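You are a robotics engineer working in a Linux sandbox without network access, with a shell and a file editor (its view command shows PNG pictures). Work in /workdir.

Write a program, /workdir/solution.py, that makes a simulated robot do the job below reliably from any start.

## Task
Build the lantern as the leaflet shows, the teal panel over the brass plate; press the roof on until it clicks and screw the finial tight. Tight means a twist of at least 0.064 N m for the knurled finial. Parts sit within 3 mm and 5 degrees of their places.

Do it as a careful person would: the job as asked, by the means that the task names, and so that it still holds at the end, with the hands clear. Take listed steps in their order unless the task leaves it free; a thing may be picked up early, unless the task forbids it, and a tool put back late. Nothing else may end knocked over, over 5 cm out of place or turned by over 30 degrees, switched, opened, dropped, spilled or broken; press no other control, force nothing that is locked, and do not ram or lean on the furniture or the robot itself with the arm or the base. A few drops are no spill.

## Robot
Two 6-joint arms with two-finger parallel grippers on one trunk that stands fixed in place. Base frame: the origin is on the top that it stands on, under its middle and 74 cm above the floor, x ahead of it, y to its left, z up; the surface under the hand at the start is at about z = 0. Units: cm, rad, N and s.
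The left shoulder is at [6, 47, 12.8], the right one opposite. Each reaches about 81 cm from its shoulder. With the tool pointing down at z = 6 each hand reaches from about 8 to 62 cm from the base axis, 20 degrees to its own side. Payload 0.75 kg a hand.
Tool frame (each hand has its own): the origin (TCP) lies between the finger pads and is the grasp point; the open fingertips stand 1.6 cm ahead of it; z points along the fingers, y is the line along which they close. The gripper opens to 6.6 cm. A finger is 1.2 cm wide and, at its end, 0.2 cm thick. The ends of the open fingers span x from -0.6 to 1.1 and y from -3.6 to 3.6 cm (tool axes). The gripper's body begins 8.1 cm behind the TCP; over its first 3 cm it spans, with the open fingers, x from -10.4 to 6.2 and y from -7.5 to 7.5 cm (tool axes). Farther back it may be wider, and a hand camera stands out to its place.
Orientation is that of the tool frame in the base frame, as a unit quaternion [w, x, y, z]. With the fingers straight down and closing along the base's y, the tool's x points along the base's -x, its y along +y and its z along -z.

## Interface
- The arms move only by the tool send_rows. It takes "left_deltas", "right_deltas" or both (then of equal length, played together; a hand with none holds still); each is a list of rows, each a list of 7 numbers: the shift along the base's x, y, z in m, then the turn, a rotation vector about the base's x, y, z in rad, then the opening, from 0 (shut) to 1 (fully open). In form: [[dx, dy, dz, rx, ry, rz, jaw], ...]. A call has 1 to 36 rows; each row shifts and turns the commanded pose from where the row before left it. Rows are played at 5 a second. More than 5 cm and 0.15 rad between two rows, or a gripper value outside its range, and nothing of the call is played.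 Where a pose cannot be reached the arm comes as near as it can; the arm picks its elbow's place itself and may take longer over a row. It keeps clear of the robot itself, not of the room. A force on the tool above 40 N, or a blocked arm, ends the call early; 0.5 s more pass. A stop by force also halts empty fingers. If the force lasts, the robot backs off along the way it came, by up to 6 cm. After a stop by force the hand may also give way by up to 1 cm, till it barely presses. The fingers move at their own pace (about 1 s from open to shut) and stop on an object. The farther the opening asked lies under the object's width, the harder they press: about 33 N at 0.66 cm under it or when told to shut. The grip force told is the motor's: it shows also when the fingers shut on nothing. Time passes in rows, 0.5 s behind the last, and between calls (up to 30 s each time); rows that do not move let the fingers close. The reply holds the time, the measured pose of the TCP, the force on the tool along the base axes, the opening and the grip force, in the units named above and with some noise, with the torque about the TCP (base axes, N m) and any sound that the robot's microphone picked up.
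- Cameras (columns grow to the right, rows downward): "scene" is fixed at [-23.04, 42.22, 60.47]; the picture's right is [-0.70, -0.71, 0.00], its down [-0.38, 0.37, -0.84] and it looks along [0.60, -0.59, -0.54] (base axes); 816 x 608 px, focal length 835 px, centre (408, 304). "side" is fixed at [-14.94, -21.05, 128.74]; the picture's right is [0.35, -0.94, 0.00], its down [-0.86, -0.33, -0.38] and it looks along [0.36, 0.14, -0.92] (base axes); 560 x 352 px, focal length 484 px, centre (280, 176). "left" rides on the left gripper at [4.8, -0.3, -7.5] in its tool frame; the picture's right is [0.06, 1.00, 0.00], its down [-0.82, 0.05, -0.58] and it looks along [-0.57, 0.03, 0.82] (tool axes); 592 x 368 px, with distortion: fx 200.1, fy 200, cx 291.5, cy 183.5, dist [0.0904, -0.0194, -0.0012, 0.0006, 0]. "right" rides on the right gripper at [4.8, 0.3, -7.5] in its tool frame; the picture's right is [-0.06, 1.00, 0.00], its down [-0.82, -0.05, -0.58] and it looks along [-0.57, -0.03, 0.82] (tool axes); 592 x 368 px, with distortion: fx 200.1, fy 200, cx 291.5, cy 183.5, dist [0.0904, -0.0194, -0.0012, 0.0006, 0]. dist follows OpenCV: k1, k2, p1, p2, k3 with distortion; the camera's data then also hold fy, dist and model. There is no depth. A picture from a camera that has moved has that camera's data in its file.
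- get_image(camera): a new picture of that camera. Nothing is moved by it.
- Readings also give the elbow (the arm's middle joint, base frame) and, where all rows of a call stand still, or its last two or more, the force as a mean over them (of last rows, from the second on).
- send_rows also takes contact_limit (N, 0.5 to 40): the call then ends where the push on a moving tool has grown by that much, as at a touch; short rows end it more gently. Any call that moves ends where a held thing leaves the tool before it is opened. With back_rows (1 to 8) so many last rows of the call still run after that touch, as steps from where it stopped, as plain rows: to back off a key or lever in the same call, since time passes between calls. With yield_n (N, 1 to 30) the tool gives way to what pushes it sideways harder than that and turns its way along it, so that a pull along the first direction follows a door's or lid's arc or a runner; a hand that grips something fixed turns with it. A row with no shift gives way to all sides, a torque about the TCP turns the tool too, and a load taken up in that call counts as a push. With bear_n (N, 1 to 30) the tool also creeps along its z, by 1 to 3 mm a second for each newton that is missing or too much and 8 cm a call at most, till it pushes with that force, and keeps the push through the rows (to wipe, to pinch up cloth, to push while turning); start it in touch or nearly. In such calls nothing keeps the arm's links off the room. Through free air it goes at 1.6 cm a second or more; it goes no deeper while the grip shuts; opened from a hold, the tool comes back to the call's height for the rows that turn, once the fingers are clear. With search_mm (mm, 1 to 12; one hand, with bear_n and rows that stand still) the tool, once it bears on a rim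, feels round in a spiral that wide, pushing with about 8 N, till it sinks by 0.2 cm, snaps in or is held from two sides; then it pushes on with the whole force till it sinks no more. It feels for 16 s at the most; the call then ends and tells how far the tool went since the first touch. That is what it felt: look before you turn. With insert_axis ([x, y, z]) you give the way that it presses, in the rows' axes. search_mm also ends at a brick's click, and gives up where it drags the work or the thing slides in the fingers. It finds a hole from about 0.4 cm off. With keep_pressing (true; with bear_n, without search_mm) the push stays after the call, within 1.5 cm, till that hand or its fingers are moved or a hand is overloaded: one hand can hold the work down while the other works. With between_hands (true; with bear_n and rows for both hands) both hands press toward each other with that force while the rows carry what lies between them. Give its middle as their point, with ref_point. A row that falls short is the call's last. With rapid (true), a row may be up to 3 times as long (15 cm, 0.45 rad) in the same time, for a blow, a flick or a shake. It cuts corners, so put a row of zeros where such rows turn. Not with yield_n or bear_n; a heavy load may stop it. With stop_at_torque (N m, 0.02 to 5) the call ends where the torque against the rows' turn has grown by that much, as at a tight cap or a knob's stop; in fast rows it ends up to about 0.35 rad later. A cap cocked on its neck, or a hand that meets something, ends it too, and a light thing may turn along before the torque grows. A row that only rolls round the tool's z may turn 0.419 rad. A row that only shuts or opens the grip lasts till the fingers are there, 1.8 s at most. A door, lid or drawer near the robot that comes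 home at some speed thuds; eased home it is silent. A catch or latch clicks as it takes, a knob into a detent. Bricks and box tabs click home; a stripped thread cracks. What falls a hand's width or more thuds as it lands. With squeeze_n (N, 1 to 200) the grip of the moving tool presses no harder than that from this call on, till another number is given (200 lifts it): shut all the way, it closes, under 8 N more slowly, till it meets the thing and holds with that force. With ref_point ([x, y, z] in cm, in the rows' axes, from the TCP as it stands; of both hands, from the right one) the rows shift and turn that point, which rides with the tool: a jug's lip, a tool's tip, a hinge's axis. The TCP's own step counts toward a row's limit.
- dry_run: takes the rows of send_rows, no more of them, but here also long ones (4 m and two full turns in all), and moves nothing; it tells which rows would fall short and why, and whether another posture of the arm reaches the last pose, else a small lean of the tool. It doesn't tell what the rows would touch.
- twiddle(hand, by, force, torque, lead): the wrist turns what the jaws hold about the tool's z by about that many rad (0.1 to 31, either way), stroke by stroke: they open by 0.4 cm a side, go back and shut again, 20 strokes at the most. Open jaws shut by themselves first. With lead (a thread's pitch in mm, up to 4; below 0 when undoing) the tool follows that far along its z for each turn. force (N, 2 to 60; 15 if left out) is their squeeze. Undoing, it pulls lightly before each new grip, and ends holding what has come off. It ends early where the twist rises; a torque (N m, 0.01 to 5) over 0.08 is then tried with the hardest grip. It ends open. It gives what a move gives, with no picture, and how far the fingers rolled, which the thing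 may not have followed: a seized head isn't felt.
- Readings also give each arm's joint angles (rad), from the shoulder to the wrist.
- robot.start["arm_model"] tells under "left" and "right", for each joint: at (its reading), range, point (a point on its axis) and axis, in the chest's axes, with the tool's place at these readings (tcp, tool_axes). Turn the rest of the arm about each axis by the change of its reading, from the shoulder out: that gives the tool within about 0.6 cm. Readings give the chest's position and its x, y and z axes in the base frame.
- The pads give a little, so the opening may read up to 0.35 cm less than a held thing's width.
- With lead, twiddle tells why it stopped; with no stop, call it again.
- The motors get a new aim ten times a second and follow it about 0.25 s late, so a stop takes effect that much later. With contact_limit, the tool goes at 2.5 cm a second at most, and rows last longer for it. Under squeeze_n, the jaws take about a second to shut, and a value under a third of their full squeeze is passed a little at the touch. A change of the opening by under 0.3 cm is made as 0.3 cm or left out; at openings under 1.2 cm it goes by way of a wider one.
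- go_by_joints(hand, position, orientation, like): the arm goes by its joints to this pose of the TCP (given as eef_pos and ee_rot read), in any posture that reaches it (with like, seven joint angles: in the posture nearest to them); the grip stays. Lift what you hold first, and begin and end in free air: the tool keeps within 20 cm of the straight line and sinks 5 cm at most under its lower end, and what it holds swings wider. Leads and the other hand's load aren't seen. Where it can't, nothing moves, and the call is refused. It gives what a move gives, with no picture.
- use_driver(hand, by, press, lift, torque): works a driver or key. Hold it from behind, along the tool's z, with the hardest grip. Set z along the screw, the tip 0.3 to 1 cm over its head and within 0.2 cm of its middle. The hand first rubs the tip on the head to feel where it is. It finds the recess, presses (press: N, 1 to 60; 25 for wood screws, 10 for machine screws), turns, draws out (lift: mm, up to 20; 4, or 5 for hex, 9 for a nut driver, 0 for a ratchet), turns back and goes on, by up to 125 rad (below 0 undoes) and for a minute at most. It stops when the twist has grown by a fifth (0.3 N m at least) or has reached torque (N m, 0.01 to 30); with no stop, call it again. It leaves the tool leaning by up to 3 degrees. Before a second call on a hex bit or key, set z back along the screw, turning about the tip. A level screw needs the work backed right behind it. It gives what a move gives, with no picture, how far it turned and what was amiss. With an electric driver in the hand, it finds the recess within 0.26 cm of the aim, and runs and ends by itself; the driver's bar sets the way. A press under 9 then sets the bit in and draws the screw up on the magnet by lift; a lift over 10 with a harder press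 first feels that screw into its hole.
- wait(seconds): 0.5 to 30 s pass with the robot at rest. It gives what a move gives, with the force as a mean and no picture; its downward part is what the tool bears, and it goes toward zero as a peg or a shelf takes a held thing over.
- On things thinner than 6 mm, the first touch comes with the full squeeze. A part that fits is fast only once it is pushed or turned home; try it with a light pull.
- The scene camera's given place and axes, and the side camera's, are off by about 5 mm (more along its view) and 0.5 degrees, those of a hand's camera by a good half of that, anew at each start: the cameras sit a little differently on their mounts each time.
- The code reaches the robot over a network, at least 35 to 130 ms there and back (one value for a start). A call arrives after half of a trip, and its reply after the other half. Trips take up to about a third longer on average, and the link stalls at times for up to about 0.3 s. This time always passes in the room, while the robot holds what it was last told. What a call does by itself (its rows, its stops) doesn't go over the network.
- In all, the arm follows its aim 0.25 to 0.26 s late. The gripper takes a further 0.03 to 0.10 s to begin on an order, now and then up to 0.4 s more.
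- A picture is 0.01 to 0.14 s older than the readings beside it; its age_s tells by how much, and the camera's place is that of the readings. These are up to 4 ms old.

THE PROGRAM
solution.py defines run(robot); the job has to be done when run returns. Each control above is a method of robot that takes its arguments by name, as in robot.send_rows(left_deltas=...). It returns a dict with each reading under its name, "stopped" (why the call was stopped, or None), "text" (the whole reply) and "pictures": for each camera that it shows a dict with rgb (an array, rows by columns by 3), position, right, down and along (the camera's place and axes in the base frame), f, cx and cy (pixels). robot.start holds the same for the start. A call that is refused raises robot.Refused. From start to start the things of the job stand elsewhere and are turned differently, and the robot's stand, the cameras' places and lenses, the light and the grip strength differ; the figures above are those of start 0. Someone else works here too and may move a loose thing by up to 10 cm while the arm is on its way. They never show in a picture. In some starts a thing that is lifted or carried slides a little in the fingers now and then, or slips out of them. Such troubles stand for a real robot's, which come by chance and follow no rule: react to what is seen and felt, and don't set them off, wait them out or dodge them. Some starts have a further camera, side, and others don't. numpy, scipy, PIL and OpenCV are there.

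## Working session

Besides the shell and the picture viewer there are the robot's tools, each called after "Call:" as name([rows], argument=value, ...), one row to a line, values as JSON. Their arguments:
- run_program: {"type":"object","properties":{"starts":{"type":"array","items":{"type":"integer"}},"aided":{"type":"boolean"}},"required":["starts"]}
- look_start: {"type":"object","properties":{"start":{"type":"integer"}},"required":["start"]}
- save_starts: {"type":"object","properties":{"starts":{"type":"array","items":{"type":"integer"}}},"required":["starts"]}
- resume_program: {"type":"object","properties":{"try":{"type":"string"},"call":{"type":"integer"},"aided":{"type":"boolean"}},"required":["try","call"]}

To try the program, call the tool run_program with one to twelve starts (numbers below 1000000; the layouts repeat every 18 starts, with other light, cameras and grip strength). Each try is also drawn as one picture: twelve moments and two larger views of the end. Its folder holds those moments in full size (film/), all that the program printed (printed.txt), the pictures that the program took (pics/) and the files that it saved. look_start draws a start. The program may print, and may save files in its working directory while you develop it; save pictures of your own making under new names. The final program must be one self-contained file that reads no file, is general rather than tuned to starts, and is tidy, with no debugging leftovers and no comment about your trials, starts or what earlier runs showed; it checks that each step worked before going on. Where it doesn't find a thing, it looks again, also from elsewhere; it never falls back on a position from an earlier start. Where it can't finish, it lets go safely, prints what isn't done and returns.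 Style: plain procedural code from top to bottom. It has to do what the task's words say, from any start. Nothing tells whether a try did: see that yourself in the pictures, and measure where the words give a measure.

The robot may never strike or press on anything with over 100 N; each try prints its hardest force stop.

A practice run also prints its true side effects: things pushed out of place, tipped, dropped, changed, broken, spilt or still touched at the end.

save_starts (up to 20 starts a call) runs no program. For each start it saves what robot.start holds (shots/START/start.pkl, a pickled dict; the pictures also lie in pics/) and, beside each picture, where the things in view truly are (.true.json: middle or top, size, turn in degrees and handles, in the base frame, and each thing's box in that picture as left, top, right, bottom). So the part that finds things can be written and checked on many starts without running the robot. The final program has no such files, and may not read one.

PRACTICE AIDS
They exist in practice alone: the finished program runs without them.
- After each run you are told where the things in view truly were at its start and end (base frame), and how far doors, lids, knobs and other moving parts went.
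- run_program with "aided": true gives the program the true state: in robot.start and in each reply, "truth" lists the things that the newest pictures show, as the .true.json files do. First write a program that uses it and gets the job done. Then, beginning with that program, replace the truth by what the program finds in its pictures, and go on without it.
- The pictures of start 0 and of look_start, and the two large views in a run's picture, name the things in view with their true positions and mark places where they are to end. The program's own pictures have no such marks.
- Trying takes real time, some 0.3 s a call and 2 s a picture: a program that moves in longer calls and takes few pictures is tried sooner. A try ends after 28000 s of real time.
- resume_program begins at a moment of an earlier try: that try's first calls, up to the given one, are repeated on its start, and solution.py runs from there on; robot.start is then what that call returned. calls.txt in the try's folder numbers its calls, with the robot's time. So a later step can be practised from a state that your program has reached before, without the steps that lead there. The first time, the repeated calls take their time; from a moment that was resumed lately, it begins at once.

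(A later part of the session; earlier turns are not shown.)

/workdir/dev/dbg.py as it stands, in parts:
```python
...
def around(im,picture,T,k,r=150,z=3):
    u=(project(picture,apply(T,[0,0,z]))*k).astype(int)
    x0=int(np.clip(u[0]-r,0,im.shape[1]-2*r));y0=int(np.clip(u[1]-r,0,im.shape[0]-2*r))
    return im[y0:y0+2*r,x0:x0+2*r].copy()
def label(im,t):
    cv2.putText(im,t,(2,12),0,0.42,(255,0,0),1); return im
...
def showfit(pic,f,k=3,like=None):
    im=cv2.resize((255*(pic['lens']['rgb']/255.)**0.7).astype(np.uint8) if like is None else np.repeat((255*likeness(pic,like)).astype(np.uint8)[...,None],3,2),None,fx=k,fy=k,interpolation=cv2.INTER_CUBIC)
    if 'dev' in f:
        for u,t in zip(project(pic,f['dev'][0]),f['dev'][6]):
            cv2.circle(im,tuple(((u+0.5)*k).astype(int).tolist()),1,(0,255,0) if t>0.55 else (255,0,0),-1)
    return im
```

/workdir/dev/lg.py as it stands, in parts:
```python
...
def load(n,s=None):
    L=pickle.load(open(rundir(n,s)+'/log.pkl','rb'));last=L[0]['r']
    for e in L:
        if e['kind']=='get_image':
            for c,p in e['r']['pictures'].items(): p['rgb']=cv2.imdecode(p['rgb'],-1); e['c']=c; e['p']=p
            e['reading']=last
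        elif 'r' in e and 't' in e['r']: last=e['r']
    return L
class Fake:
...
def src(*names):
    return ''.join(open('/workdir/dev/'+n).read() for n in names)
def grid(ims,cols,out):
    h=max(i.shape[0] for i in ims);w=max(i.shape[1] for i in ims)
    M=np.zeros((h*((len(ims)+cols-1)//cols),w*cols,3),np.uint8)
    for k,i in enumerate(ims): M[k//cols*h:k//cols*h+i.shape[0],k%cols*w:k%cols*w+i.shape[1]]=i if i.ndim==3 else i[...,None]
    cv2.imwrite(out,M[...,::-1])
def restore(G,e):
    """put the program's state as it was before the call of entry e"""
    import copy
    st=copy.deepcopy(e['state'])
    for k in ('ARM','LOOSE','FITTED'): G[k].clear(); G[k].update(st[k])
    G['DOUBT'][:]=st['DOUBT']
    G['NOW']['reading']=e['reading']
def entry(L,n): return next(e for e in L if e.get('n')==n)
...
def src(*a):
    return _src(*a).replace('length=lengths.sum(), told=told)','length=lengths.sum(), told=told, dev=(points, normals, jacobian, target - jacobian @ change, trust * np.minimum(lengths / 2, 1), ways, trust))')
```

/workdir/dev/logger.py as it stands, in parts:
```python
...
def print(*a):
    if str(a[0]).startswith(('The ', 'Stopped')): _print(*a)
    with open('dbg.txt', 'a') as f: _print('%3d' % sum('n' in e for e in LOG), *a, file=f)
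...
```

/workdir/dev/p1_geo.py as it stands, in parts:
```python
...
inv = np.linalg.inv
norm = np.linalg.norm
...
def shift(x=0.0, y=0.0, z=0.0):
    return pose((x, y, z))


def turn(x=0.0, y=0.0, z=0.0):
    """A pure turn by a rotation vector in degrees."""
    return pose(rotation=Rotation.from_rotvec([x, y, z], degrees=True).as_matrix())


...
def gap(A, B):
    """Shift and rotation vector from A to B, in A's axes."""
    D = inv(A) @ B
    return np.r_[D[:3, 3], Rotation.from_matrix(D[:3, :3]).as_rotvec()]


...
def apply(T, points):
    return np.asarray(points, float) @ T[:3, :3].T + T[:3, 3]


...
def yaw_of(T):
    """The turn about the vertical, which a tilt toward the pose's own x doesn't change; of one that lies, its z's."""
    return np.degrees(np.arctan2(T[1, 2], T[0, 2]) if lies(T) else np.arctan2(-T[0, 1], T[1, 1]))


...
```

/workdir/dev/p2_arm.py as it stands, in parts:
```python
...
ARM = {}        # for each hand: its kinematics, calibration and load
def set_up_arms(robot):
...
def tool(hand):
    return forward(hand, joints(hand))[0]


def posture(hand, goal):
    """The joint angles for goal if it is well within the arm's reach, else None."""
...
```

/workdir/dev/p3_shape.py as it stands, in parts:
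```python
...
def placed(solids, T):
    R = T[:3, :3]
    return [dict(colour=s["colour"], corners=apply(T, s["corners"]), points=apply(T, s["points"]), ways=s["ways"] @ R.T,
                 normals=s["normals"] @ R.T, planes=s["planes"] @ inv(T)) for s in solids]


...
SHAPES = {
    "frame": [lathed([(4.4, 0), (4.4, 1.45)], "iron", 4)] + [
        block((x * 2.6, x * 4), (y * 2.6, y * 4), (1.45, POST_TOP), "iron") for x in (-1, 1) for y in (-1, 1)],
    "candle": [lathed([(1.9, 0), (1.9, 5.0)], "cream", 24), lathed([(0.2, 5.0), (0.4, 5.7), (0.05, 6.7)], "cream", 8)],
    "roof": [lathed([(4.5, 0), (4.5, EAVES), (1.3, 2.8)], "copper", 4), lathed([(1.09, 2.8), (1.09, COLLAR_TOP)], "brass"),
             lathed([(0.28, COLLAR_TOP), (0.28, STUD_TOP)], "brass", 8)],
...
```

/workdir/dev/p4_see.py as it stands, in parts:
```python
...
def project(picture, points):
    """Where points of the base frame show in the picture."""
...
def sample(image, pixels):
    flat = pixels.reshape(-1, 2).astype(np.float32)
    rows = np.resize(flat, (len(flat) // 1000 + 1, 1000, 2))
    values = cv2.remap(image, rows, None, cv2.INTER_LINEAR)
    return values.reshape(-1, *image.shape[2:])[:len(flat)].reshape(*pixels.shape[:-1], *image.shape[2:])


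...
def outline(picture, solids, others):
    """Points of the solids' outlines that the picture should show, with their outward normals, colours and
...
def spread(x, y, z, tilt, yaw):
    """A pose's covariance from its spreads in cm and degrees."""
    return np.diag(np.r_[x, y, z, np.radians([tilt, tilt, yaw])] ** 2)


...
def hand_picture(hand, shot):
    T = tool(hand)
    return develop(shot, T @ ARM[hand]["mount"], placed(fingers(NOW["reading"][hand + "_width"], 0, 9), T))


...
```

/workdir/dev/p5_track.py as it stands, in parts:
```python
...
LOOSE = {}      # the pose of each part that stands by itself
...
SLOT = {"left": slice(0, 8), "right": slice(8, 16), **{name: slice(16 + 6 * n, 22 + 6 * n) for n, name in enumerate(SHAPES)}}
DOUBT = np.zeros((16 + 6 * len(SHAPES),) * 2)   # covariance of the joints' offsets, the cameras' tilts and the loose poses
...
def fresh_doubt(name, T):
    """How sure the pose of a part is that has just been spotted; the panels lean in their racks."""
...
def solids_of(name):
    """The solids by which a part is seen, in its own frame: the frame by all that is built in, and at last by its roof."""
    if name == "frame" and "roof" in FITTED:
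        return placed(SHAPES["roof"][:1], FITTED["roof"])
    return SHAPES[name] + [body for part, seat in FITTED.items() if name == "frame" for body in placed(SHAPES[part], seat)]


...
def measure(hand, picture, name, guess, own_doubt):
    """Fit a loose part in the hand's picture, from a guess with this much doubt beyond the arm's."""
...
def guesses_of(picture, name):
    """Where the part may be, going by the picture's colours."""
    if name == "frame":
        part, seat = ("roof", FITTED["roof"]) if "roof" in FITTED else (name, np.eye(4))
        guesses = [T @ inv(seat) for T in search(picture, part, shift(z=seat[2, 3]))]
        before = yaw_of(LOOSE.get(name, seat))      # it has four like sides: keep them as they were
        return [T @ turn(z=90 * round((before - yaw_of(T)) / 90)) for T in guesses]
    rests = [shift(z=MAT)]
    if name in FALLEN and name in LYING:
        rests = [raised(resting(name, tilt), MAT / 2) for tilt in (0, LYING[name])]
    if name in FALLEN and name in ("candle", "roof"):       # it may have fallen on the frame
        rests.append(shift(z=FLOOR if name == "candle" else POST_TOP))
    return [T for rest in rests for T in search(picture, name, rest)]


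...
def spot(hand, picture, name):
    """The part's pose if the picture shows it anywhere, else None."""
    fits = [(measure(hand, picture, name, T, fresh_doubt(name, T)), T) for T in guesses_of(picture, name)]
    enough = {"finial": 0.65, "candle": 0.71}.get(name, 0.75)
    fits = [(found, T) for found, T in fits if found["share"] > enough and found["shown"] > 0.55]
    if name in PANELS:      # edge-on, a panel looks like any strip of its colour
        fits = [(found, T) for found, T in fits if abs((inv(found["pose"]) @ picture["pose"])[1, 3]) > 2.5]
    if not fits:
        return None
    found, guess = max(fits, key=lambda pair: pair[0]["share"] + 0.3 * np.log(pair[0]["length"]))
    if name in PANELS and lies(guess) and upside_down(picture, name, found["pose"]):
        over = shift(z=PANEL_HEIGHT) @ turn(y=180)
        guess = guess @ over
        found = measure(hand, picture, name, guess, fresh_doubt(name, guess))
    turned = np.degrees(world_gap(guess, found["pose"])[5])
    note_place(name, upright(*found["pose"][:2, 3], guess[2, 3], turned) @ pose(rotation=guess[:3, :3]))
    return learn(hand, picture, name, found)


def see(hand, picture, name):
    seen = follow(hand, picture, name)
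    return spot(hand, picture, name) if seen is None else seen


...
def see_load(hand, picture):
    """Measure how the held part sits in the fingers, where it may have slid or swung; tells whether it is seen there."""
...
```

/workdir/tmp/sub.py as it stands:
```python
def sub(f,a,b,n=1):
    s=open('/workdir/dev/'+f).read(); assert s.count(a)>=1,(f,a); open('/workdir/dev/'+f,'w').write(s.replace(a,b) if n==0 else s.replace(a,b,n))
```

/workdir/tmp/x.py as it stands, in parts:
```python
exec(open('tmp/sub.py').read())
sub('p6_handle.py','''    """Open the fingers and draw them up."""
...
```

```bash
cd /workdir; cat > tmp/r10.py <<'E'
import sys; sys.path.insert(0,'dev')
from lg import *
exec(src('p1_geo.py','p2_arm.py','p3_shape.py','p4_see.py','p5_track.py','dbg.py'))
L=load(int(sys.argv[1]),int(sys.argv[2])); ims=[]
for n in map(int,sys.argv[3:]):
    e=entry(L,n); set_up_arms(Fake(L[0]['r'])); restore(globals(),e); h=e['c']
    pic=hand_picture(h,e['p']); T=LOOSE['frame']
    if ARM[h]['load']: see_load(h,pic)
    f=measure(h,pic,'frame',T,DOUBT[SLOT['frame'],SLOT['frame']]+spread(.25,.25,0,0,1.5))
    print(n,h,'share %.2f shown %.2f'%(f['share'],f['shown']),gap(T,f['pose']),tool(h)[:3,3])
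    ims.append(label(showfit(pic,f,1),'%d %.2f'%(n,f['share'])))
    ims.append(label(around(showfit(pic,f,2),pic,T,2,184,6),'%d %.2f'%(n,f['share'])))
    P,N,_,_,_,_,tr=f['dev'][:7]
    pix=project(pic,P-N*0.25); t=sample(pic['tones'],pix)
    print('   missed tone',np.percentile(t[tr<0.55],[25,50,75],axis=0).T.round(2).tolist(),'hit',np.median(t[tr>0.55],axis=0), 'cast',np.median(np.log(e['p']['rgb'][-70:-10,10:100]+4.).reshape(-1,3),axis=0))
    for G in guesses_of(pic,'frame'):
        g=measure(h,pic,'frame',G,fresh_doubt('frame',G)); print('      guess',G[:2,3],'share %.2f shown %.2f'%(g['share'],g['shown']),g['pose'][:3,3],round(yaw_of(g['pose'])))
grid(ims,2,'tmp/a.png')
E
python tmp/r10.py 77 166 188 207 210
```

```text
188 right share 0.07 shown 0.65 [-0.26 -0.02  0.02  0.    0.   -0.04] [22.59 -7.01 15.76]
   missed tone [[-0.08, -0.06, 0.05], [-0.13, -0.1, -0.0], [5.23, 5.51, 5.55]] hit [ 0.16 -0.06  4.  ] cast [3.85 3.78 3.66]
      guess [17.5 13. ] share 0.26 shown 0.47 [17.12 12.95 -0.01] -65
      guess [12.5 -5. ] share 0.17 shown 0.33 [11.41 -5.    0.  ] -81
      guess [18.  11.5] share 0.24 shown 0.48 [18.08 10.16 -0.01] -62
      guess [11. 11.] share 0.10 shown 0.74 [10.92 10.11 -0.  ] -66
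      guess [11. -2.] share 0.06 shown 0.39 [10.75 -2.05 -0.01] -51
207 right share 0.06 shown 0.72 [-0.17 -0.09 -0.01 -0.    0.   -0.02] [24.34 -7.81 15.62]
   missed tone [[-0.08, -0.08, 0.06], [-0.13, -0.07, -0.02], [4.74, 5.55, 5.56]] hit [ 0.17 -0.05  3.89] cast [3.87 3.81 3.66]
      guess [ 25.  -21.5] share 0.03 shown 0.27 [ 24.92 -21.49   0.  ] -51
      guess [20.5 11.5] share 0.32 shown 0.48 [20.65  9.54  0.01] -65
      guess [13.5  9.5] share 0.17 shown 0.68 [12.45  9.92  0.03] -66
      guess [20. 13.] share 0.26 shown 0.48 [19.61 12.72 -0.01] -69
      guess [12. -5.] share 0.37 shown 0.32 [12.28 -5.14  0.01] -53
210 left share 0.96 shown 1.00 [-0.2   0.26 -0.02 -0.    0.    0.01] [18.09  3.21 24.13]
   missed tone [[-0.38, 0.05, 0.15], [-0.42, -0.19, 0.03], [4.56, 4.81, 4.83]] hit [-0.02 -0.01  4.43] cast [3.58 3.5  3.37]
      guess [16.5  0. ] share 0.96 shown 1.00 [16.35  0.22 -0.01] -45
      guess [13.   1.5] share 0.16 shown 0.90 [12.58 -0.02  0.01] -86
      guess [13.5  8.5] share 0.11 shown 0.57 [12.59  7.59  0.01] -87
      guess [19.5  1.5] share 0.12 shown 1.00 [17.54  0.    0.01] -20
      guess [17.5 -1. ] share 0.96 shown 1.00 [16.35  0.22 -0.02] -45
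```

View /workdir/tmp/a.png

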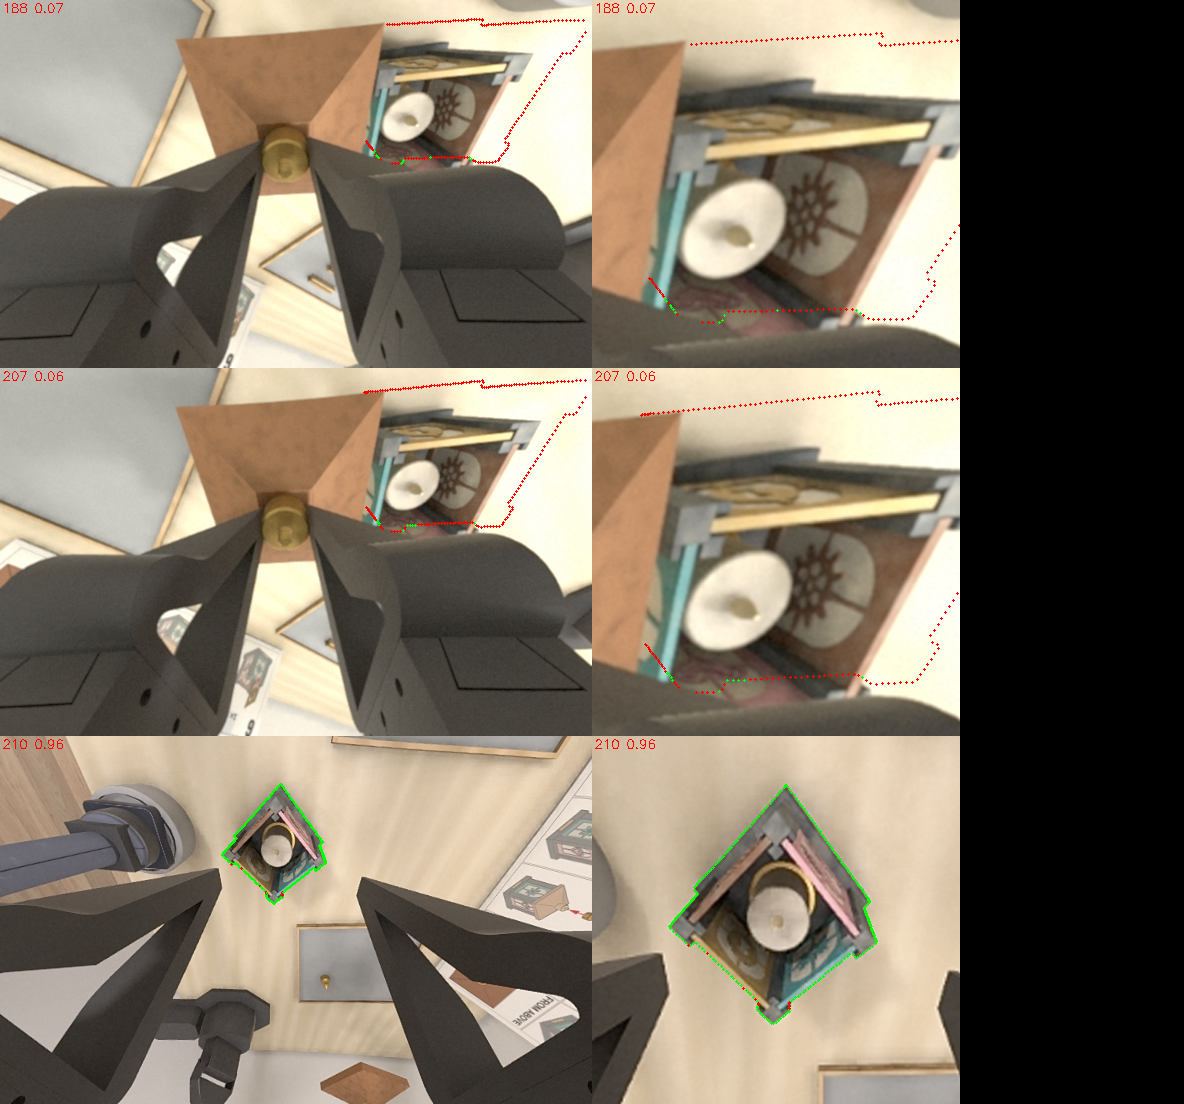

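```bash
cd /workdir; cat > tmp/r11.py <<'E'
import sys; sys.path.insert(0,'dev')
from lg import *
exec(src('p1_geo.py','p2_arm.py','p3_shape.py','p4_see.py','p5_track.py','dbg.py'))
L=load(int(sys.argv[1]),int(sys.argv[2])); last=None
for e in L:
    if e['kind']!='get_image' or e['n']>int(sys.argv[3]): continue
    s=e['state']; F=s['LOOSE'].get('frame'); h=e['c']
    if F is None: continue
    print(e['n'],h[0],s['ARM'][h]['load'],e['reading'][h+'_eef_pos'].round(0) if hasattr(e['reading'][h+'_eef_pos'],'round') else np.round(e['reading'][h+'_eef_pos']),'F',F[:2,3],round(yaw_of(F),1),'L',np.degrees(s['ARM']['left']['offset']).round(1),'R',np.degrees(s['ARM']['right']['offset']).round(1))
E
python tmp/r11.py 77 166 212 | cut -c1-170; cat dev/p2_arm.py | sed -n 1,110p
```

```text
5 r None [23. -2. 13.] F [27.1 -0. ] -24.8 L [0. 0. 0. 0. 0. 0.] R [-0.9 -1.   1.5  1.9 -2.8 -0.1]
7 r None [23. -2. 12.] F [27.21  0.06] -26.0 L [0. 0. 0. 0. 0. 0.] R [-1.3 -0.7  1.   2.2 -2.7  0.6]
16 r None [ 16. -11.  13.] F [16.56 -0.09] -45.1 L [0. 0. 0. 0. 0. 0.] R [-1.4 -0.7  1.   2.2 -2.7  0.6]
18 r None [ 17. -11.  13.] F [17.12  0.09] -45.5 L [0. 0. 0. 0. 0. 0.] R [-1.3 -0.3  0.4  2.  -2.5  1.7]
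20 r None [ 32. -25.  24.] F [17.2   0.14] -45.9 L [0. 0. 0. 0. 0. 0.] R [-1.3 -0.2  0.2  2.  -2.4  2. ]
22 r None [ 23. -22.  24.] F [17.2   0.14] -45.9 L [0. 0. 0. 0. 0. 0.] R [-1.3 -0.2  0.2  2.  -2.4  2. ]
24 r None [ 41. -24.  24.] F [17.2   0.14] -45.9 L [0. 0. 0. 0. 0. 0.] R [-1.3 -0.2  0.2  2.  -2.4  2. ]
26 r None [ 34. -33.  24.] F [17.2   0.14] -45.9 L [0. 0. 0. 0. 0. 0.] R [-1.3 -0.2  0.2  2.  -2.4  2. ]
28 r None [ 27. -14.  24.] F [17.2   0.14] -45.9 L [0. 0. 0. 0. 0. 0.] R [-1.3 -0.2  0.2  2.  -2.4  2. ]
30 r None [ 37. -14.  24.] F [17.2   0.14] -45.9 L [0. 0. 0. 0. 0. 0.] R [-1.3 -0.2  0.2  2.  -2.4  2. ]
32 r None [27. -4. 24.] F [17.2   0.14] -45.9 L [0. 0. 0. 0. 0. 0.] R [-1.3 -0.2  0.2  2.  -2.4  2. ]
34 r None [18. -4. 24.] F [17.2   0.14] -45.9 L [0. 0. 0. 0. 0. 0.] R [-1.3 -0.2  0.2  2.  -2.4  2. ]
36 r None [ 17. -13.  24.] F [17.2   0.14] -45.9 L [0. 0. 0. 0. 0. 0.] R [-1.3 -0.2  0.2  2.  -2.4  2. ]
38 r None [ 32. -24.  19.] F [17.2   0.14] -45.9 L [0. 0. 0. 0. 0. 0.] R [-1.3 -0.2  0.2  2.  -2.4  2. ]
40 r None [ 23. -22.  19.] F [17.2   0.14] -45.9 L [0. 0. 0. 0. 0. 0.] R [-1.3 -0.2  0.2  2.  -2.4  2. ]
42 r None [ 41. -24.  19.] F [17.2   0.14] -45.9 L [0. 0. 0. 0. 0. 0.] R [-1.3 -0.2  0.2  2.  -2.4  2. ]
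44 r None [ 34. -33.  19.] F [17.2   0.14] -45.9 L [0. 0. 0. 0. 0. 0.] R [-1.3 -0.2  0.2  2.  -2.4  2. ]
46 r None [ 27. -14.  19.] F [17.2   0.14] -45.9 L [0. 0. 0. 0. 0. 0.] R [-1.3 -0.2  0.2  2.  -2.4  2. ]
48 r None [ 29. -22.  11.] F [17.19  0.13] -45.8 L [0. 0. 0. 0. 0. 0.] R [-1.3 -0.3  0.3  2.  -2.4  1.9]
50 r None [ 29. -22.   9.] F [16.83 -0.13] -44.1 L [0. 0. 0. 0. 0. 0.] R [-1.4 -0.8  1.1  2.1 -2.8  0.2]
55 r candle [17. -0. 15.] F [16.85 -0.12] -44.1 L [0. 0. 0. 0. 0. 0.] R [-1.5 -0.8  1.1  2.1 -2.8  0.1]
57 r candle [16. -0. 15.] F [16.63  0.02] -43.0 L [0. 0. 0. 0. 0. 0.] R [-1.5 -0.6  0.9  2.1 -2.7 -1. ]
59 r candle [16. -0.  7.] F [16.69  0.04] -43.1 L [0. 0. 0. 0. 0. 0.] R [-1.6 -0.6  0.8  2.1 -2.7 -1. ]
61 r candle [16. -0.  7.] F [16.62  0.1 ] -43.0 L [0. 0. 0. 0. 0. 0.] R [-1.5 -0.5  0.6  2.  -2.7 -1. ]
63 r candle [16. -0.  6.] F [16.63  0.11] -43.0 L [0. 0. 0. 0. 0. 0.] R [-1.5 -0.4  0.6  2.  -2.7 -1. ]
66 r None [16. -0. 14.] F [16.63  0.11] -43.0 L [0. 0. 0. 0. 0. 0.] R [-1.5 -0.4  0.6  2.  -2.7 -1. ]
69 l None [33. 24. 24.] F [16.62  0.11] -43.0 L [0. 0. 0. 0. 0. 0.] R [-1.4 -0.5  0.7  2.  -2.7 -1. ]
71 l None [42. 23. 12.] F [16.62  0.11] -43.0 L [-0.   0.6 -0.7  0.1  1.3  0.1] R [-1.4 -0.5  0.7  2.  -2.7 -1. ]
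73 l None [38. 22. 11.] F [16.62  0.11] -43.0 L [-0.2  0.8 -0.9  0.1  1.3 -3. ] R [-1.4 -0.5  0.7  2.  -2.7 -1. ]
75 l None [38. 22. 12.] F [16.62  0.11] -43.0 L [-0.1  1.  -1.3  0.1  1.7 -3.5] R [-1.4 -0.5  0.7  2.  -2.7 -1. ]
80 l teal [19. -3. 18.] F [16.62  0.11] -43.0 L [-0.   1.1 -1.4  0.   1.8 -3.6] R [-1.4 -0.5  0.7  2.  -2.7 -1. ]
82 l teal [17. -3. 17.] F [14.58 -0.02] -41.5 L [ 0.2  1.4 -1.7 -0.4  2.3 -3.8] R [-1.4 -0.5  0.7  2.  -2.7 -1. ]
84 l teal [17. -3. 18.] F [14.57 -0.01] -41.7 L [ 0.2  1.4 -1.7 -0.4  2.3 -4. ] R [-1.4 -0.5  0.7  2.  -2.7 -1. ]
86 l teal [17. -3. 17.] F [14.59 -0.02] -41.5 L [ 0.1  1.4 -1.7 -0.4  2.3 -3.8] R [-1.4 -0.5  0.7  2.  -2.7 -1. ]
96 l None [18. -2. 14.] F [14.59 -0.02] -41.5 L [ 0.1  1.4 -1.7 -0.4  2.3 -3.8] R [-1.4 -0.5  0.7  2.  -2.7 -1. ]
98 l None [31. 22. 13.] F [14.68 -0.02] -41.8 L [ 0.3  1.6 -2.  -0.7  2.4 -4.3] R [-1.4 -0.5  0.7  2.  -2.7 -1. ]
100 l None [27. 22. 11.] F [14.7  -0.02] -41.7 L [ 0.2  1.6 -1.9 -0.6  2.3 -4.2] R [-1.4 -0.5  0.7  2.  -2.7 -1. ]
102 l None [27. 22. 11.] F [14.69 -0.01] -41.5 L [ 0.2  1.6 -1.9 -0.6  2.3 -4.1] R [-1.4 -0.5  0.7  2.  -2.7 -1. ]
107 l pink [16.  3. 18.] F [14.68  0.  ] -41.5 L [ 0.2  1.5 -1.8 -0.6  2.3 -4.1] R [-1.4 -0.5  0.7  2.  -2.7 -1. ]
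109 l pink [17.  3. 18.] F [14.74  0.2 ] -41.9 L [ 0.2  1.3 -1.3 -0.6  2.2 -4.7] R [-1.4 -0.5  0.7  2.  -2.7 -1. ]
111 l pink [17.  3. 16.] F [14.76  0.24] -41.9 L [ 0.2  1.2 -1.1 -0.6  2.2 -4.7] R [-1.4 -0.5  0.7  2.  -2.7 -1. ]
120 l None [17.  2. 12.] F [14.76  0.24] -41.9 L [ 0.2  1.2 -1.1 -0.6  2.2 -4.7] R [-1.4 -0.5  0.7  2.  -2.7 -1. ]
122 l None [46. 22. 13.] F [14.71  0.22] -41.8 L [ 0.2  1.3 -1.3 -0.6  2.3 -4.6] R [-1.4 -0.5  0.7  2.  -2.7 -1. ]
124 l None [43. 22. 12.] F [14.7   0.23] -41.9 L [ 0.2  1.3 -1.3 -0.6  2.3 -4.7] R [-1.4 -0.5  0.7  2.  -2.7 -1. ]
126 l None [42. 22. 12.] F [14.67  0.23] -41.9 L [ 0.2  1.3 -1.3 -0.6  2.3 -4.7] R [-1.4 -0.5  0.7  2.  -2.7 -1. ]
132 l brown [12.  2. 18.] F [14.64  0.23] -41.9 L [ 0.3  1.3 -1.3 -0.6  2.3 -4.7] R [-1.4 -0.5  0.7  2.  -2.7 -1. ]
134 l brown [12.  2. 17.] F [14.64  0.23] -42.0 L [ 0.3  1.3 -1.2 -0.6  2.2 -4.8] R [-1.4 -0.5  0.7  2.  -2.7 -1. ]
136 l brown [12.  2. 18.] F [14.64  0.23] -42.0 L [ 0.3  1.3 -1.3 -0.6  2.2 -4.8] R [-1.4 -0.5  0.7  2.  -2.7 -1. ]
138 l brown [12.  2. 17.] F [14.65  0.22] -42.0 L [ 0.3  1.3 -1.3 -0.7  2.2 -4.8] R [-1.4 -0.5  0.7  2.  -2.7 -1. ]
148 l None [12.  3. 13.] F [14.65  0.22] -42.0 L [ 0.3  1.3 -1.3 -0.7  2.2 -4.8] R [-1.4 -0.5  0.7  2.  -2.7 -1. ]
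150 l None [33. 24. 24.] F [14.46  0.35] -43.7 L [ 0.3  1.3 -1.2 -0.7  2.2 -4.8] R [-1.4 -0.5  0.7  2.  -2.7 -1. ]
152 l None [23. 21. 24.] F [14.46  0.35] -43.7 L [ 0.3  1.3 -1.2 -0.7  2.2 -4.8] R [-1.4 -0.5  0.7  2.  -2.7 -1. ]
154 l None [36. 22. 13.] F [14.46  0.35] -43.7 L [ 0.3  1.3 -1.2 -0.7  2.2 -4.8] R [-1.4 -0.5  0.7  2.  -2.7 -1. ]
156 l None [32. 22. 11.] F [14.47  0.35] -43.7 L [ 0.3  1.3 -1.3 -0.6  2.2 -4.8] R [-1.4 -0.5  0.7  2.  -2.7 -1. ]
158 l None [32. 22. 12.] F [14.46  0.35] -43.6 L [ 0.3  1.3 -1.3 -0.6  2.2 -4.8] R [-1.4 -0.5  0.7  2.  -2.7 -1. ]
163 l gold [12. -2. 18.] F [14.46  0.35] -43.6 L [ 0.3  1.3 -1.3 -0.6  2.2 -4.8] R [-1.4 -0.5  0.7  2.  -2.7 -1. ]
165 l gold [12. -2. 18.] F [14.33  0.37] -43.7 L [ 0.5  1.2 -1.2 -0.6  2.2 -4.8] R [-1.4 -0.5  0.7  2.  -2.7 -1. ]
167 l gold [12. -2. 17.] F [14.31  0.37] -43.7 L [ 0.5  1.2 -1.2 -0.6  2.2 -4.8] R [-1.4 -0.5  0.7  2.  -2.7 -1. ]
176 l None [12. -3. 13.] F [14.31  0.37] -43.7 L [ 0.5  1.2 -1.2 -0.6  2.2 -4.8] R [-1.4 -0.5  0.7  2.  -2.7 -1. ]
179 r None [ 32. -24.  24.] F [14.31  0.36] -43.5 L [ 0.5  1.2 -1.2 -0.6  2.2 -4.8] R [-1.4 -0.5  0.7  2.  -2.7 -1. ]
181 r None [ 40. -28.   9.] F [14.31  0.36] -43.5 L [ 0.5  1.2 -1.2 -0.6  2.2 -4.8] R [-1.4 -0.5  0.7  2.1 -2.7 -1. ]
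183 r None [ 40. -28.   8.] F [14.31  0.36] -43.5 L [ 0.5  1.2 -1.2 -0.6  2.2 -4.8] R [-1.4 -0.4  0.6  2.1 -2.7 -1. ]
188 r roof [22. -7. 16.] F [14.31  0.36] -43.5 L [ 0.5  1.2 -1.2 -0.6  2.2 -4.8] R [-1.4 -0.4  0.6  2.1 -2.7 -1. ]
191 l None [18.  3. 24.] F [14.31  0.36] -43.5 L [ 0.5  1.2 -1.2 -0.6  2.2 -4.8] R [-1.4 -0.4  0.6  2.1 -2.7 -1. ]
193 l None [12.  3. 13.] F [14.37  0.43] -43.1 L [ 0.5  1.2 -1.2 -0.6  2.2 -4.8] R [-1.4 -0.4  0.6  2.1 -2.7 -1. ]
195 l None [12.  3. 13.] F [14.27  0.37] -43.1 L [ 0.5  1.1 -1.  -0.5  2.1 -4.7] R [-1.4 -0.4  0.6  2.1 -2.7 -1. ]
204 l None [17. 11. 13.] F [16.35  0.02] -45.2 L [ 0.4  1.1 -0.9 -0.5  2.1 -4.7] R [-1.4 -0.4  0.6  2.1 -2.7 -1. ]
207 r roof [24. -8. 16.] F [16.3  -0.11] -45.5 L [ 0.4  1.1 -0.9 -0.6  2.1 -4.7] R [-1.4 -0.4  0.6  2.1 -2.7 -1. ]
210 l None [18.  3. 25.] F [16.3  -0.11] -45.5 L [ 0.4  1.1 -0.9 -0.6  2.1 -4.7] R [-1.4 -0.4  0.6  2.1 -2.7 -1. ]
# ---------------------------------------------------------------- the arms

JOINTS = [0, 1, 3, 4, 5, 6]
SLACK = np.array([2.0, 8.0, 8.0, 2.0, 3.3, 2.3]) / 1000    # how far each joint trails its aim, rad
FULL_OPENING = 6.6
NOW = {}        # the robot and its latest readings
ARM = {}        # for each hand: its kinematics, calibration and load


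def set_up_arms(robot):
    NOW.clear()
    NOW.update(robot=robot, reading=robot.start, heard="")
    chest = pose(robot.start["chest position"], Rotation.from_matrix(np.array(robot.start["chest axes"]).T).as_matrix())
    for hand in ("left", "right"):
        model = robot.start["arm_model"][hand]
        ARM[hand] = dict(
            at=np.array(model["at"])[JOINTS], range=np.array(model["range"])[JOINTS],
            points=apply(chest, np.array(model["point"])[JOINTS]),
            axes=unit(np.array(model["axis"])[JOINTS] @ chest[:3, :3].T),
            tool=chest @ pose(model["tcp"], Rotation.from_matrix(np.array(model["tool_axes"]).T).as_matrix()),
            offset=np.zeros(6), lag=np.zeros(6), opening=FULL_OPENING, load=None)


def forward(hand, q):
    """The tool's pose at the joint angles q, and its Jacobian."""
    arm, T, axes, points = ARM[hand], np.eye(4), [], []
    for axis, point, angle in zip(arm["axes"], arm["points"], q - arm["at"]):
        axes.append(T[:3, :3] @ axis)
        points.append(apply(T, point))
        R = cv2.Rodrigues(axis * angle)[0]
        T = T @ pose(point - R @ point, R)
    T = T @ arm["tool"]
    return T, np.vstack([np.cross(axes, T[:3, 3] - np.array(points)).T, np.transpose(axes)])


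def inverse(hand, goal, q):
    """The joint angles near q that put the tool at goal, or None."""
    q = q.copy()
    for _ in range(40):
        T, jacobian = forward(hand, q)
        error = world_gap(T, goal)
        if abs(error).max() < 1e-4:
            return q
        change = np.linalg.lstsq(jacobian, error, rcond=None)[0]
        q += change * min(1.0, 0.3 / max(abs(change[:5]).max(), 1e-9))
    return None


def joints(hand):
    """The true joint angles: the readings with the offsets that the pictures have shown."""
    return np.array(NOW["reading"][hand + "_joint angles"])[JOINTS] + ARM[hand]["offset"]


def tool(hand):
    return forward(hand, joints(hand))[0]


def posture(hand, goal):
    """The joint angles for goal if it is well within the arm's reach, else None."""
    arm, seed = ARM[hand], joints(hand)
    if goal[2, 2] > -0.3:       # the fingers lie level and point away from the shoulder
        seed[1:] = 0.3, 1.9, 0.0, -0.63, 0.0
    else:
        seed[1:5] = 0.2, 1.2, 0.0, 1.7
        seed[5] += np.sign(arm["axes"][5][2]) * np.radians(wrap(yaw_of(goal) - yaw_of(forward(hand, seed)[0])))
    q = inverse(hand, goal, seed)
    if q is None:
        return None
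    q[5] = wrap(q[5], 2 * np.pi)
    read = q - arm["offset"]
    inside = (read > arm["range"][:, 0] + 0.08).all() and (read < arm["range"][:, 1] - 0.08).all()
    return q if inside and q[2] > 0.3 else None


def send(hand, steps, **options):
    """Play rows of [shift in cm, rotation vector] with the hand's present opening."""
    jaw = min(1.0, ARM[hand]["opening"] / FULL_OPENING)
    rows = [[*(float(v) / 100 for v in s[:3]), *(float(v) for v in s[3:]), jaw] for s in steps]
    for first in range(0, len(rows), 36):
        NOW["reading"] = NOW["robot"].send_rows(**{hand + "_deltas": rows[first:first + 36]}, **options)
        NOW["heard"] += NOW["reading"].get("heard") or ""
        if NOW["reading"]["stopped"]:
            break
    if ARM[hand]["load"] and not holding(hand):
        raise Slipped(f"the {ARM[hand]['load']} slipped out of the fingers")
    return NOW["reading"]["stopped"]


def softness(hand, q):
    """How far each joint's aim has to lie above it to bear the arm, and how far ahead of it to turn it (rad)."""
    levers = forward(hand, q)[1][2] / 50
    return np.array([0, 0.025, 0.009, 0, 0, 0]) * levers, SLACK + np.array([0, 0.011, 0, 0, 0, 0]) * abs(levers)


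def move(hand, *goals, pace=3.0, free=True):
    """Go through the goals in straight lines, at most pace cm a row. Gives the reason of a stop, or None.

    Each joint is aimed ahead by its slack while it turns, and eased back at the end. Where the way isn't free,
    what a joint falls short by is kept as its lag, which the next move takes back.
    """
    arm, path = ARM[hand], [joints(hand)]
    for goal in goals:
        first, last = path[-1], posture(hand, goal)
        if last is None:
            raise Astray(f"the {hand} arm doesn't reach {np.round(goal[:3, 3], 1)}")
        start = forward(hand, first)[0]
        way = goal[:3, 3] - start[:3, 3]
        angle = max(norm(world_gap(start, goal)[3:]), abs(last[5] - first[5]) - abs(last[0] - first[0]))
        count = int(np.ceil(max(norm(way) / pace, angle / min(0.1, pace / 12), 1)))
        for s in np.arange(1, count + 1) / count:
```

```bash
cd /workdir; cat > tmp/r12.py <<'E'
import sys; sys.path.insert(0,'dev')
from lg import *
from multiprocessing import Pool
def one(d):
    try: L=pickle.load(open(d+'/log.pkl','rb'))
    except Exception: return None
    G=[e for e in L if e['kind']=='get_image' and 'state' in e and 'frame' in e['state']['LOOSE']]
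    out={}
    for a,b in zip(G,G[1:]):
        h=list(a['r']['pictures'])[0]; ld=a['state']['ARM'][h]['load']
        if ld in('teal','roof') and ld not in out and (ld=='roof' or 1):
            if ld=='roof' and a['state']['ARM'][h].get('grip') is None: continue
            out[ld]=b['state']['LOOSE']['frame'][:2,3]-a['state']['LOOSE']['frame'][:2,3]
    return d[-12:],out
ds=[d for d in sorted(glob.glob('runs/0[5-7]*')) if int(d[5:8]) in (52,64,70,71,77)]
with Pool(6) as p:
    R=[r for r in p.map(one,ds) if r and len(r[1])==2]
for k in('teal','roof'):
    print(k,np.sort([np.linalg.norm(r[1][k]) for r in R]).round(1))
E
nproc; python tmp/r12.py; cat tmp/r9.py
```

```text
2
teal [0.  0.  0.  0.  0.  0.  0.  0.  0.  0.  0.  0.  0.  0.  0.  0.  0.  0.  0.1 0.1 0.1 0.1 0.1 0.1 0.1 0.1 0.1 0.1 0.1 0.1 0.1 0.1 0.1 0.1 0.1 0.1 0.1 0.1 0.1 0.1 0.1 0.1 0.2 0.2 0.2 0.2 0.2 0.2 0.2 0.2 0.2 0.3 0.3 0.3
 0.3 0.3 0.4 0.6 2. ]
roof [0.  0.  0.  0.  0.  0.  0.  0.  0.  0.  0.  0.  0.  0.  0.  0.  0.  0.  0.  0.  0.  0.  0.  0.  0.  0.1 0.1 0.1 0.1 0.1 0.1 0.1 0.1 0.1 0.1 0.1 0.1 0.1 0.1 0.1 0.1 0.1 0.1 0.1 0.1 0.1 0.1 0.1 0.1 0.1 0.1 0.1 0.1 0.1
 0.1 0.1 0.1 0.2 0.5]
import sys; sys.path.insert(0,'dev')
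from lg import *
S=pickle.load(open('tmp/hoverpics.pkl','rb'))+pickle.load(open('tmp/framepics.pkl','rb'))
exec(src('p1_geo.py','p2_arm.py','p3_shape.py','p4_see.py','p5_track.py','dbg.py'))
COLOURS['lit iron']=eval(sys.argv[1])
rng=np.random.default_rng(1); good=[];bad=[];poses=[]
for n,(k,d,st,e) in enumerate(S):
    set_up_arms(Fake(st)); restore(globals(),e); h=e['c']
    pic=hand_picture(h,e['p']); T=LOOSE['frame']
    if ARM[h]['load']: see_load(h,pic)
    D=DOUBT[SLOT['frame'],SLOT['frame']]+spread(.25,.25,0,0,1.5)
    f=measure(h,pic,'frame',T,D); good.append(f['share']); poses.append(gap(T,f['pose']))
    a=rng.uniform(0,6.28); r=rng.uniform(0.8,5); y=rng.normal(0,8)
    g=measure(h,pic,'frame',shift(r*np.cos(a),r*np.sin(a))@T@turn(z=y),D)
    if norm((g['pose']-f['pose'])[:2,3])>0.4 and g['shown']>0.25: bad.append(g['share'])
print(sys.argv[1],len(good),'good',np.percentile(good,[0,1,5,25,50]),'bad',len(bad),np.percentile(bad,[50,90,97,99,100]),'innov',np.median(norm(np.array(poses)[:,:2],axis=1)).round(3))
pickle.dump(poses,open('tmp/r9_%s.pkl'%sys.argv[2],'wb'))
```

```bash
cd /workdir; cat > tmp/r13.py <<'E'
import sys,time; sys.path.insert(0,'dev')
from lg import *
S=pickle.load(open('tmp/hoverpics.pkl','rb'))
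exec(src('p1_geo.py','p2_arm.py','p3_shape.py','p4_see.py','p5_track.py','dbg.py'))
import collections
print(collections.Counter(e['state']['ARM'][e['c']]['load'] for k,d,st,e in S))
E
python tmp/r13.py; grep -n "def look_around" -A42 dev/p6_handle.py
```

```text
Counter({'candle': 26, 'teal': 26, 'pink': 26, 'brown': 26, 'gold': 26, 'roof': 25})
53:def look_around(hand, name, height=24, yaw=-90):
54-    """Look for a part from one lookout after another, the nearest to where it was last seen first."""
55-    views = [pointing_down(x, y * SIDE[hand], height, yaw * SIDE[hand]) for x, y in LOOKOUTS]
56-    if name in LOOSE:
57-        last = LOOSE.pop(name) if name != "frame" else LOOSE[name]
58-        views.sort(key=lambda T: norm((T - last)[:2, 3]))
59-    elif name == "frame":
60-        views.sort(key=lambda T: abs(T[1, 3]))
61-    park(other(hand))
62-    if not ARM[hand]["load"]:
63-        ARM[hand]["opening"] = FULL_OPENING
64-    for view in views:
65-        if posture(hand, view) is not None:
66-            travel(hand, view)
67-            picture = take_picture(hand)
68-            for part in PANELS if name in PANELS else ():
69-                if part != name and part not in LOOSE and part not in FITTED:
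70-                    spot(hand, picture, part)
71-            if spot(hand, picture, name) is not None and (name not in FALLEN or spot_from_above(hand, name)):
72-                return True
73-    return False
74-
75-
76-def find(name, hand):
77-    """Find a part, with this hand first; a second round looks from lower down and in another direction."""
78-    if not any(look_around(seeker, name, *view) for seeker in (hand, other(hand)) for view in ((24, -90), (19, -50))):
79-        raise Trouble(f"the {name} isn't to be found")
80-
81-
82-def hand_for(name):
83-    """The hand on the part's side, unless that is loaded."""
84-    hand = "left" if LOOSE[name][1, 3] > 0 else "right"
85-    return other(hand) if ARM[hand]["load"] else hand
86-
87-
88-def handles(name):
89-    """The parts by which a thing is held: the frame by its roof or its panels, once those are in."""
90-    if name == "frame" and "roof" in FITTED:
91-        return ["roof"]
92-    return [part for part in PANELS if name == "frame" and part in FITTED] or [name]
93-
94-
95-def grasps_across(name, T):
```

```bash
cd /workdir; cat > tmp/ed.py <<'E'
exec(open('tmp/sub.py').read())
sub('p5_track.py','''    """Where the part may be, going by the picture's colours."""''','''    """Where the part may be, going by the picture's colours; the frame, which a load half hides, also around its last place."""''')
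sub('p5_track.py','''        before = yaw_of(LOOSE.get(name, seat))''','''        guesses += [shift(*apply(turn(z=way), (2, 0, 0))) @ LOOSE[name] for way in range(0, 360, 60) if name in LOOSE]
        before = yaw_of(LOOSE.get(name, seat))''')
sub('p5_track.py','''    fits = [(found, T) for found, T in fits if found["share"] > enough and found["shown"] > 0.55]''','''    in_view = 0.35 if name == "frame" and ARM[hand]["load"] else 0.55
    fits = [(found, T) for found, T in fits if found["share"] > enough and found["shown"] > in_view]''')
E
python tmp/ed.py; python tmp/r10.py 77 166 188 207 213 | grep -v missed
cat > tmp/r13.py <<'E'
import sys,time,collections; sys.path.insert(0,'dev')
from lg import *
S=pickle.load(open('tmp/hoverpics.pkl','rb'))
exec(src('p1_geo.py','p2_arm.py','p3_shape.py','p4_see.py','p5_track.py','dbg.py'))
rng=np.random.default_rng(1); C=collections.defaultdict(collections.Counter); t0=time.process_time()
for n,(k,d,st,e) in enumerate(S):
    set_up_arms(Fake(st)); restore(globals(),e); h=e['c']; ld=ARM[h]['load']
    if ld!='roof' and n%3: continue
    pic=hand_picture(h,e['p']); T=LOOSE['frame']; see_load(h,pic)
    f=measure(h,pic,'frame',T,DOUBT[SLOT['frame'],SLOT['frame']]+spread(.25,.25,0,0,1.5))
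    ref=inv(pic['pose'])@f['pose']
    a=rng.uniform(0,6.28); r=rng.uniform(1.2,3.5)
    LOOSE['frame']=shift(r*np.cos(a),r*np.sin(a))@T@turn(z=rng.normal(0,3))
    seen=see(h,pic,'frame')
    if seen is None: res='none'
    else:
        g=gap(ref,inv(pic['pose'])@seen); res='ok' if norm(g[:3])<0.3 and abs(g[5])<0.04 else 'WRONG'
        if res=='WRONG': print(d,ld,g)
    C[ld if ld in('roof','candle') else 'panel'][res]+=1
print(dict(C),time.process_time()-t0)
E
python tmp/r13.py
```

```text
188 right share 0.07 shown 0.65 [-0.26 -0.02  0.02  0.    0.   -0.04] [22.59 -7.01 15.76]
      guess [17.5 13. ] share 0.26 shown 0.47 [17.12 12.95 -0.01] -65
      guess [12.5 -5. ] share 0.17 shown 0.33 [11.41 -5.    0.  ] -81
      guess [18.  11.5] share 0.24 shown 0.48 [18.08 10.16 -0.01] -62
      guess [11. 11.] share 0.10 shown 0.74 [10.92 10.11 -0.  ] -66
      guess [11. -2.] share 0.06 shown 0.39 [10.75 -2.05 -0.01] -51
      guess [16.31  0.36] share 0.71 shown 0.50 [16.39  0.4  -0.01] -43
      guess [15.31  2.1 ] share 0.71 shown 0.50 [16.38  0.4  -0.02] -43
      guess [13.31  2.1 ] share 0.19 shown 0.83 [13.32  3.11  0.01] -39
      guess [12.31  0.36] share 0.06 shown 0.58 [12.54  1.03  0.02] -43
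      guess [13.31 -1.37] share 0.13 shown 0.40 [14.31 -2.36 -0.01] -31
      guess [15.31 -1.37] share 0.12 shown 0.62 [15.56 -1.06  0.05] -50
207 right share 0.06 shown 0.72 [-0.17 -0.09 -0.01 -0.    0.   -0.02] [24.34 -7.81 15.62]
      guess [ 25.  -21.5] share 0.03 shown 0.27 [ 24.92 -21.49   0.  ] -51
      guess [20.5 11.5] share 0.32 shown 0.48 [20.65  9.54  0.01] -65
      guess [13.5  9.5] share 0.17 shown 0.68 [12.45  9.92  0.03] -66
      guess [20. 13.] share 0.26 shown 0.48 [19.61 12.72 -0.01] -69
      guess [12. -5.] share 0.37 shown 0.32 [12.28 -5.14  0.01] -53
      guess [18.3  -0.11] share 0.67 shown 0.51 [18.33  0.1  -0.  ] -45
      guess [17.3   1.62] share 0.67 shown 0.51 [18.33  0.1  -0.01] -45
      guess [15.3   1.62] share 0.17 shown 0.86 [15.25  3.    0.04] -41
      guess [14.3  -0.11] share 0.06 shown 0.51 [14.82  0.13  0.02] -41
      guess [15.3  -1.84] share 0.12 shown 0.40 [16.11 -2.53  0.  ] -35
      guess [17.3  -1.84] share 0.20 shown 0.64 [17.47 -1.32  0.02] -53
213 right share 0.07 shown 0.73 [-0.09 -0.35 -0.08 -0.   -0.   -0.06] [24.55 -7.36 15.93]
      guess [ 25.5 -21.5] share 0.03 shown 0.29 [ 25.76 -21.34   0.  ] -52
      guess [ 24.  -20.5] share 0.06 shown 0.27 [ 25.18 -21.41   0.  ] -57
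      guess [12.5 -5.5] share 0.52 shown 0.30 [12.44 -5.09 -0.  ] -52
      guess [20.  13.5] share 0.23 shown 0.49 [19.64 12.68 -0.03] -68
      guess [ 26.5 -22.5] share 0.03 shown 0.29 [ 25.92 -21.43  -0.  ] -50
      guess [18.36  0.2 ] share 0.82 shown 0.52 [18.43  0.12  0.04] -45
      guess [17.36  1.94] share 0.82 shown 0.52 [18.43  0.12  0.03] -45
      guess [15.36  1.94] share 0.23 shown 0.90 [15.59  2.94 -0.01] -44
      guess [14.36  0.2 ] share 0.07 shown 0.51 [15.06  0.12  0.02] -41
      guess [15.36 -1.53] share 0.11 shown 0.38 [16.23 -2.42 -0.02] -34
      guess [17.36 -1.53] share 0.17 shown 0.54 [17.93 -0.48 -0.08] -50
071_start142 roof [ 0.34 -0.01  0.02  0.    0.   -0.  ]
{'candle': Counter({'ok': 25}), 'panel': Counter({'ok': 27}), 'roof': Counter({'ok': 24, 'WRONG': 1})} 240.432295329
```

```bash
cd /workdir; cat > tmp/r14.py <<'E'
import sys,time,collections; sys.path.insert(0,'dev')
from lg import *
exec(src('p1_geo.py','p2_arm.py','p3_shape.py','p4_see.py','p5_track.py','dbg.py'))
L=load(77,166); e=entry(L,207); set_up_arms(Fake(L[0]['r'])); restore(globals(),e); h='right'
pic=hand_picture(h,e['p']); see_load(h,pic); T0=tool(h); F=LOOSE['frame']
print(T0[:3,3],yaw_of(T0),(inv(T0)@F)[:3,3])
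y=T0[:3,1]*np.sign(T0[1,1])*-1; x=T0[:3,0]
for away,rise,back in ((11,2.2,0),(13,2.2,0),(13,5,0),(14,7,0),(15,8,0),(16,10,0),(17,10,0),(18,10,0),(17,12,0),(16,8,0),(17,10,2)):
    T=shift(*(y*(away-11)+x*back+[0,0,rise-2.2]))@T0
    p=dict(pic,pose=T@ARM[h]['mount']); roof=placed(SHAPES['roof'],T@ARM[h]['grip'])
    sh=[outline(p,placed(solids_of('frame'),shift(*d)@F),roof)[4] for d in [(0,0,0)]+[apply(turn(z=w),(2.5,0,0)) for w in range(0,360,45)]]
    print(away,rise,back,np.round(sh,2),posture(h,T) is not None)
E
python tmp/r14.py; grep -n "^def travel" -A22 dev/p6_handle.py dev/p2_arm.py; grep -n "^def reached" -A8 dev/p6_handle.py dev/p2_arm.py
```

```text
[24.34 -7.81 15.62] 44.18594906207784 [ 0.49 11.11 15.63]
11 2.2 0 [0.67 0.48 0.52 0.67 0.88 0.42 0.39 0.33 0.53] True
13 2.2 0 [0.73 0.56 0.64 0.85 0.79 0.49 0.41 0.41 0.61] True
13 5 0 [0.79 0.58 0.71 1.   0.92 0.6  0.42 0.38 0.6 ] True
14 7 0 [0.79 0.68 0.79 1.   0.97 0.62 0.44 0.4  0.63] True
15 8 0 [0.82 0.72 0.82 1.   0.97 0.62 0.45 0.43 0.67] True
16 10 0 [0.83 0.74 0.83 1.   1.   0.62 0.47 0.46 0.69] True
17 10 0 [1.   0.8  1.   1.   0.97 0.62 0.59 0.49 0.76] True
18 10 0 [1.   1.   1.   1.   0.93 0.6  0.59 0.5  0.8 ] True
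17 12 0 [1.   0.76 1.   1.   1.   0.61 0.48 0.49 0.71] True
16 8 0 [1.   0.79 1.   1.   0.93 0.6  0.58 0.47 0.74] True
17 10 2 [1.   0.8  1.   1.   1.   1.   0.95 0.8  0.76] True
dev/p6_handle.py:19:def travel(hand, goal):
dev/p6_handle.py-20-    """Go to goal over everything that stands on the table."""
dev/p6_handle.py-21-    arm, here = ARM[hand], tool(hand)
dev/p6_handle.py-22-    hanging = apply(arm["grip"], SHAPES[arm["load"]][0]["corners"])[:, 2].max() if arm["load"] else 0
dev/p6_handle.py-23-    tops = [body["corners"][:, 2].max() for body in surroundings(arm["load"], held_too=False)]
dev/p6_handle.py-24-    clear = max([POST_TOP] + tops) + max(TIP, hanging) + 2.7
dev/p6_handle.py-25-    over = [raised(T, clear - T[2, 3]) for T in (here, goal) if T[2, 3] < clear - 0.3]
dev/p6_handle.py-26-    if move(hand, *(over if norm((goal - here)[:2, 3]) > 1.5 else []), goal, pace=4.0):
dev/p6_handle.py-27-        raise Trouble(f"the {hand} arm was stopped on its way")
dev/p6_handle.py-28-
dev/p6_handle.py-29-
dev/p6_handle.py-30-def park(hand):
dev/p6_handle.py-31-    if SIDE[hand] * tool(hand)[1, 3] < 24:
dev/p6_handle.py-32-        travel(hand, pointing_down(33, 30 * SIDE[hand], 24, -60 * SIDE[hand]))
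dev/p6_handle.py-33-
dev/p6_handle.py-34-
dev/p6_handle.py-35-def reached(hand, goals, headroom):
dev/p6_handle.py-36-    """The goals that the hand reaches, also from above, without swinging its elbow far out behind the shoulder."""
dev/p6_handle.py-37-    postures = [[posture(hand, raised(T, up)) for up in (0, headroom)] for T in goals]
dev/p6_handle.py-38-    return [T for T, pair in zip(goals, postures) if all(q is not None and (q[1] + 0.2) * np.sin(q[0]) > -0.125 for q in pair)]
dev/p6_handle.py-39-
dev/p6_handle.py-40-
dev/p6_handle.py-41-def nearest_in_yaw(goals, yaw):
dev/p6_handle.py:35:def reached(hand, goals, headroom):
dev/p6_handle.py-36-    """The goals that the hand reaches, also from above, without swinging its elbow far out behind the shoulder."""
dev/p6_handle.py-37-    postures = [[posture(hand, raised(T, up)) for up in (0, headroom)] for T in goals]
dev/p6_handle.py-38-    return [T for T, pair in zip(goals, postures) if all(q is not None and (q[1] + 0.2) * np.sin(q[0]) > -0.125 for q in pair)]
dev/p6_handle.py-39-
dev/p6_handle.py-40-
dev/p6_handle.py-41-def nearest_in_yaw(goals, yaw):
dev/p6_handle.py-42-    return min(goals, key=lambda T: round(abs(wrap(yaw_of(T) - yaw))))
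dev/p6_handle.py-43-
```

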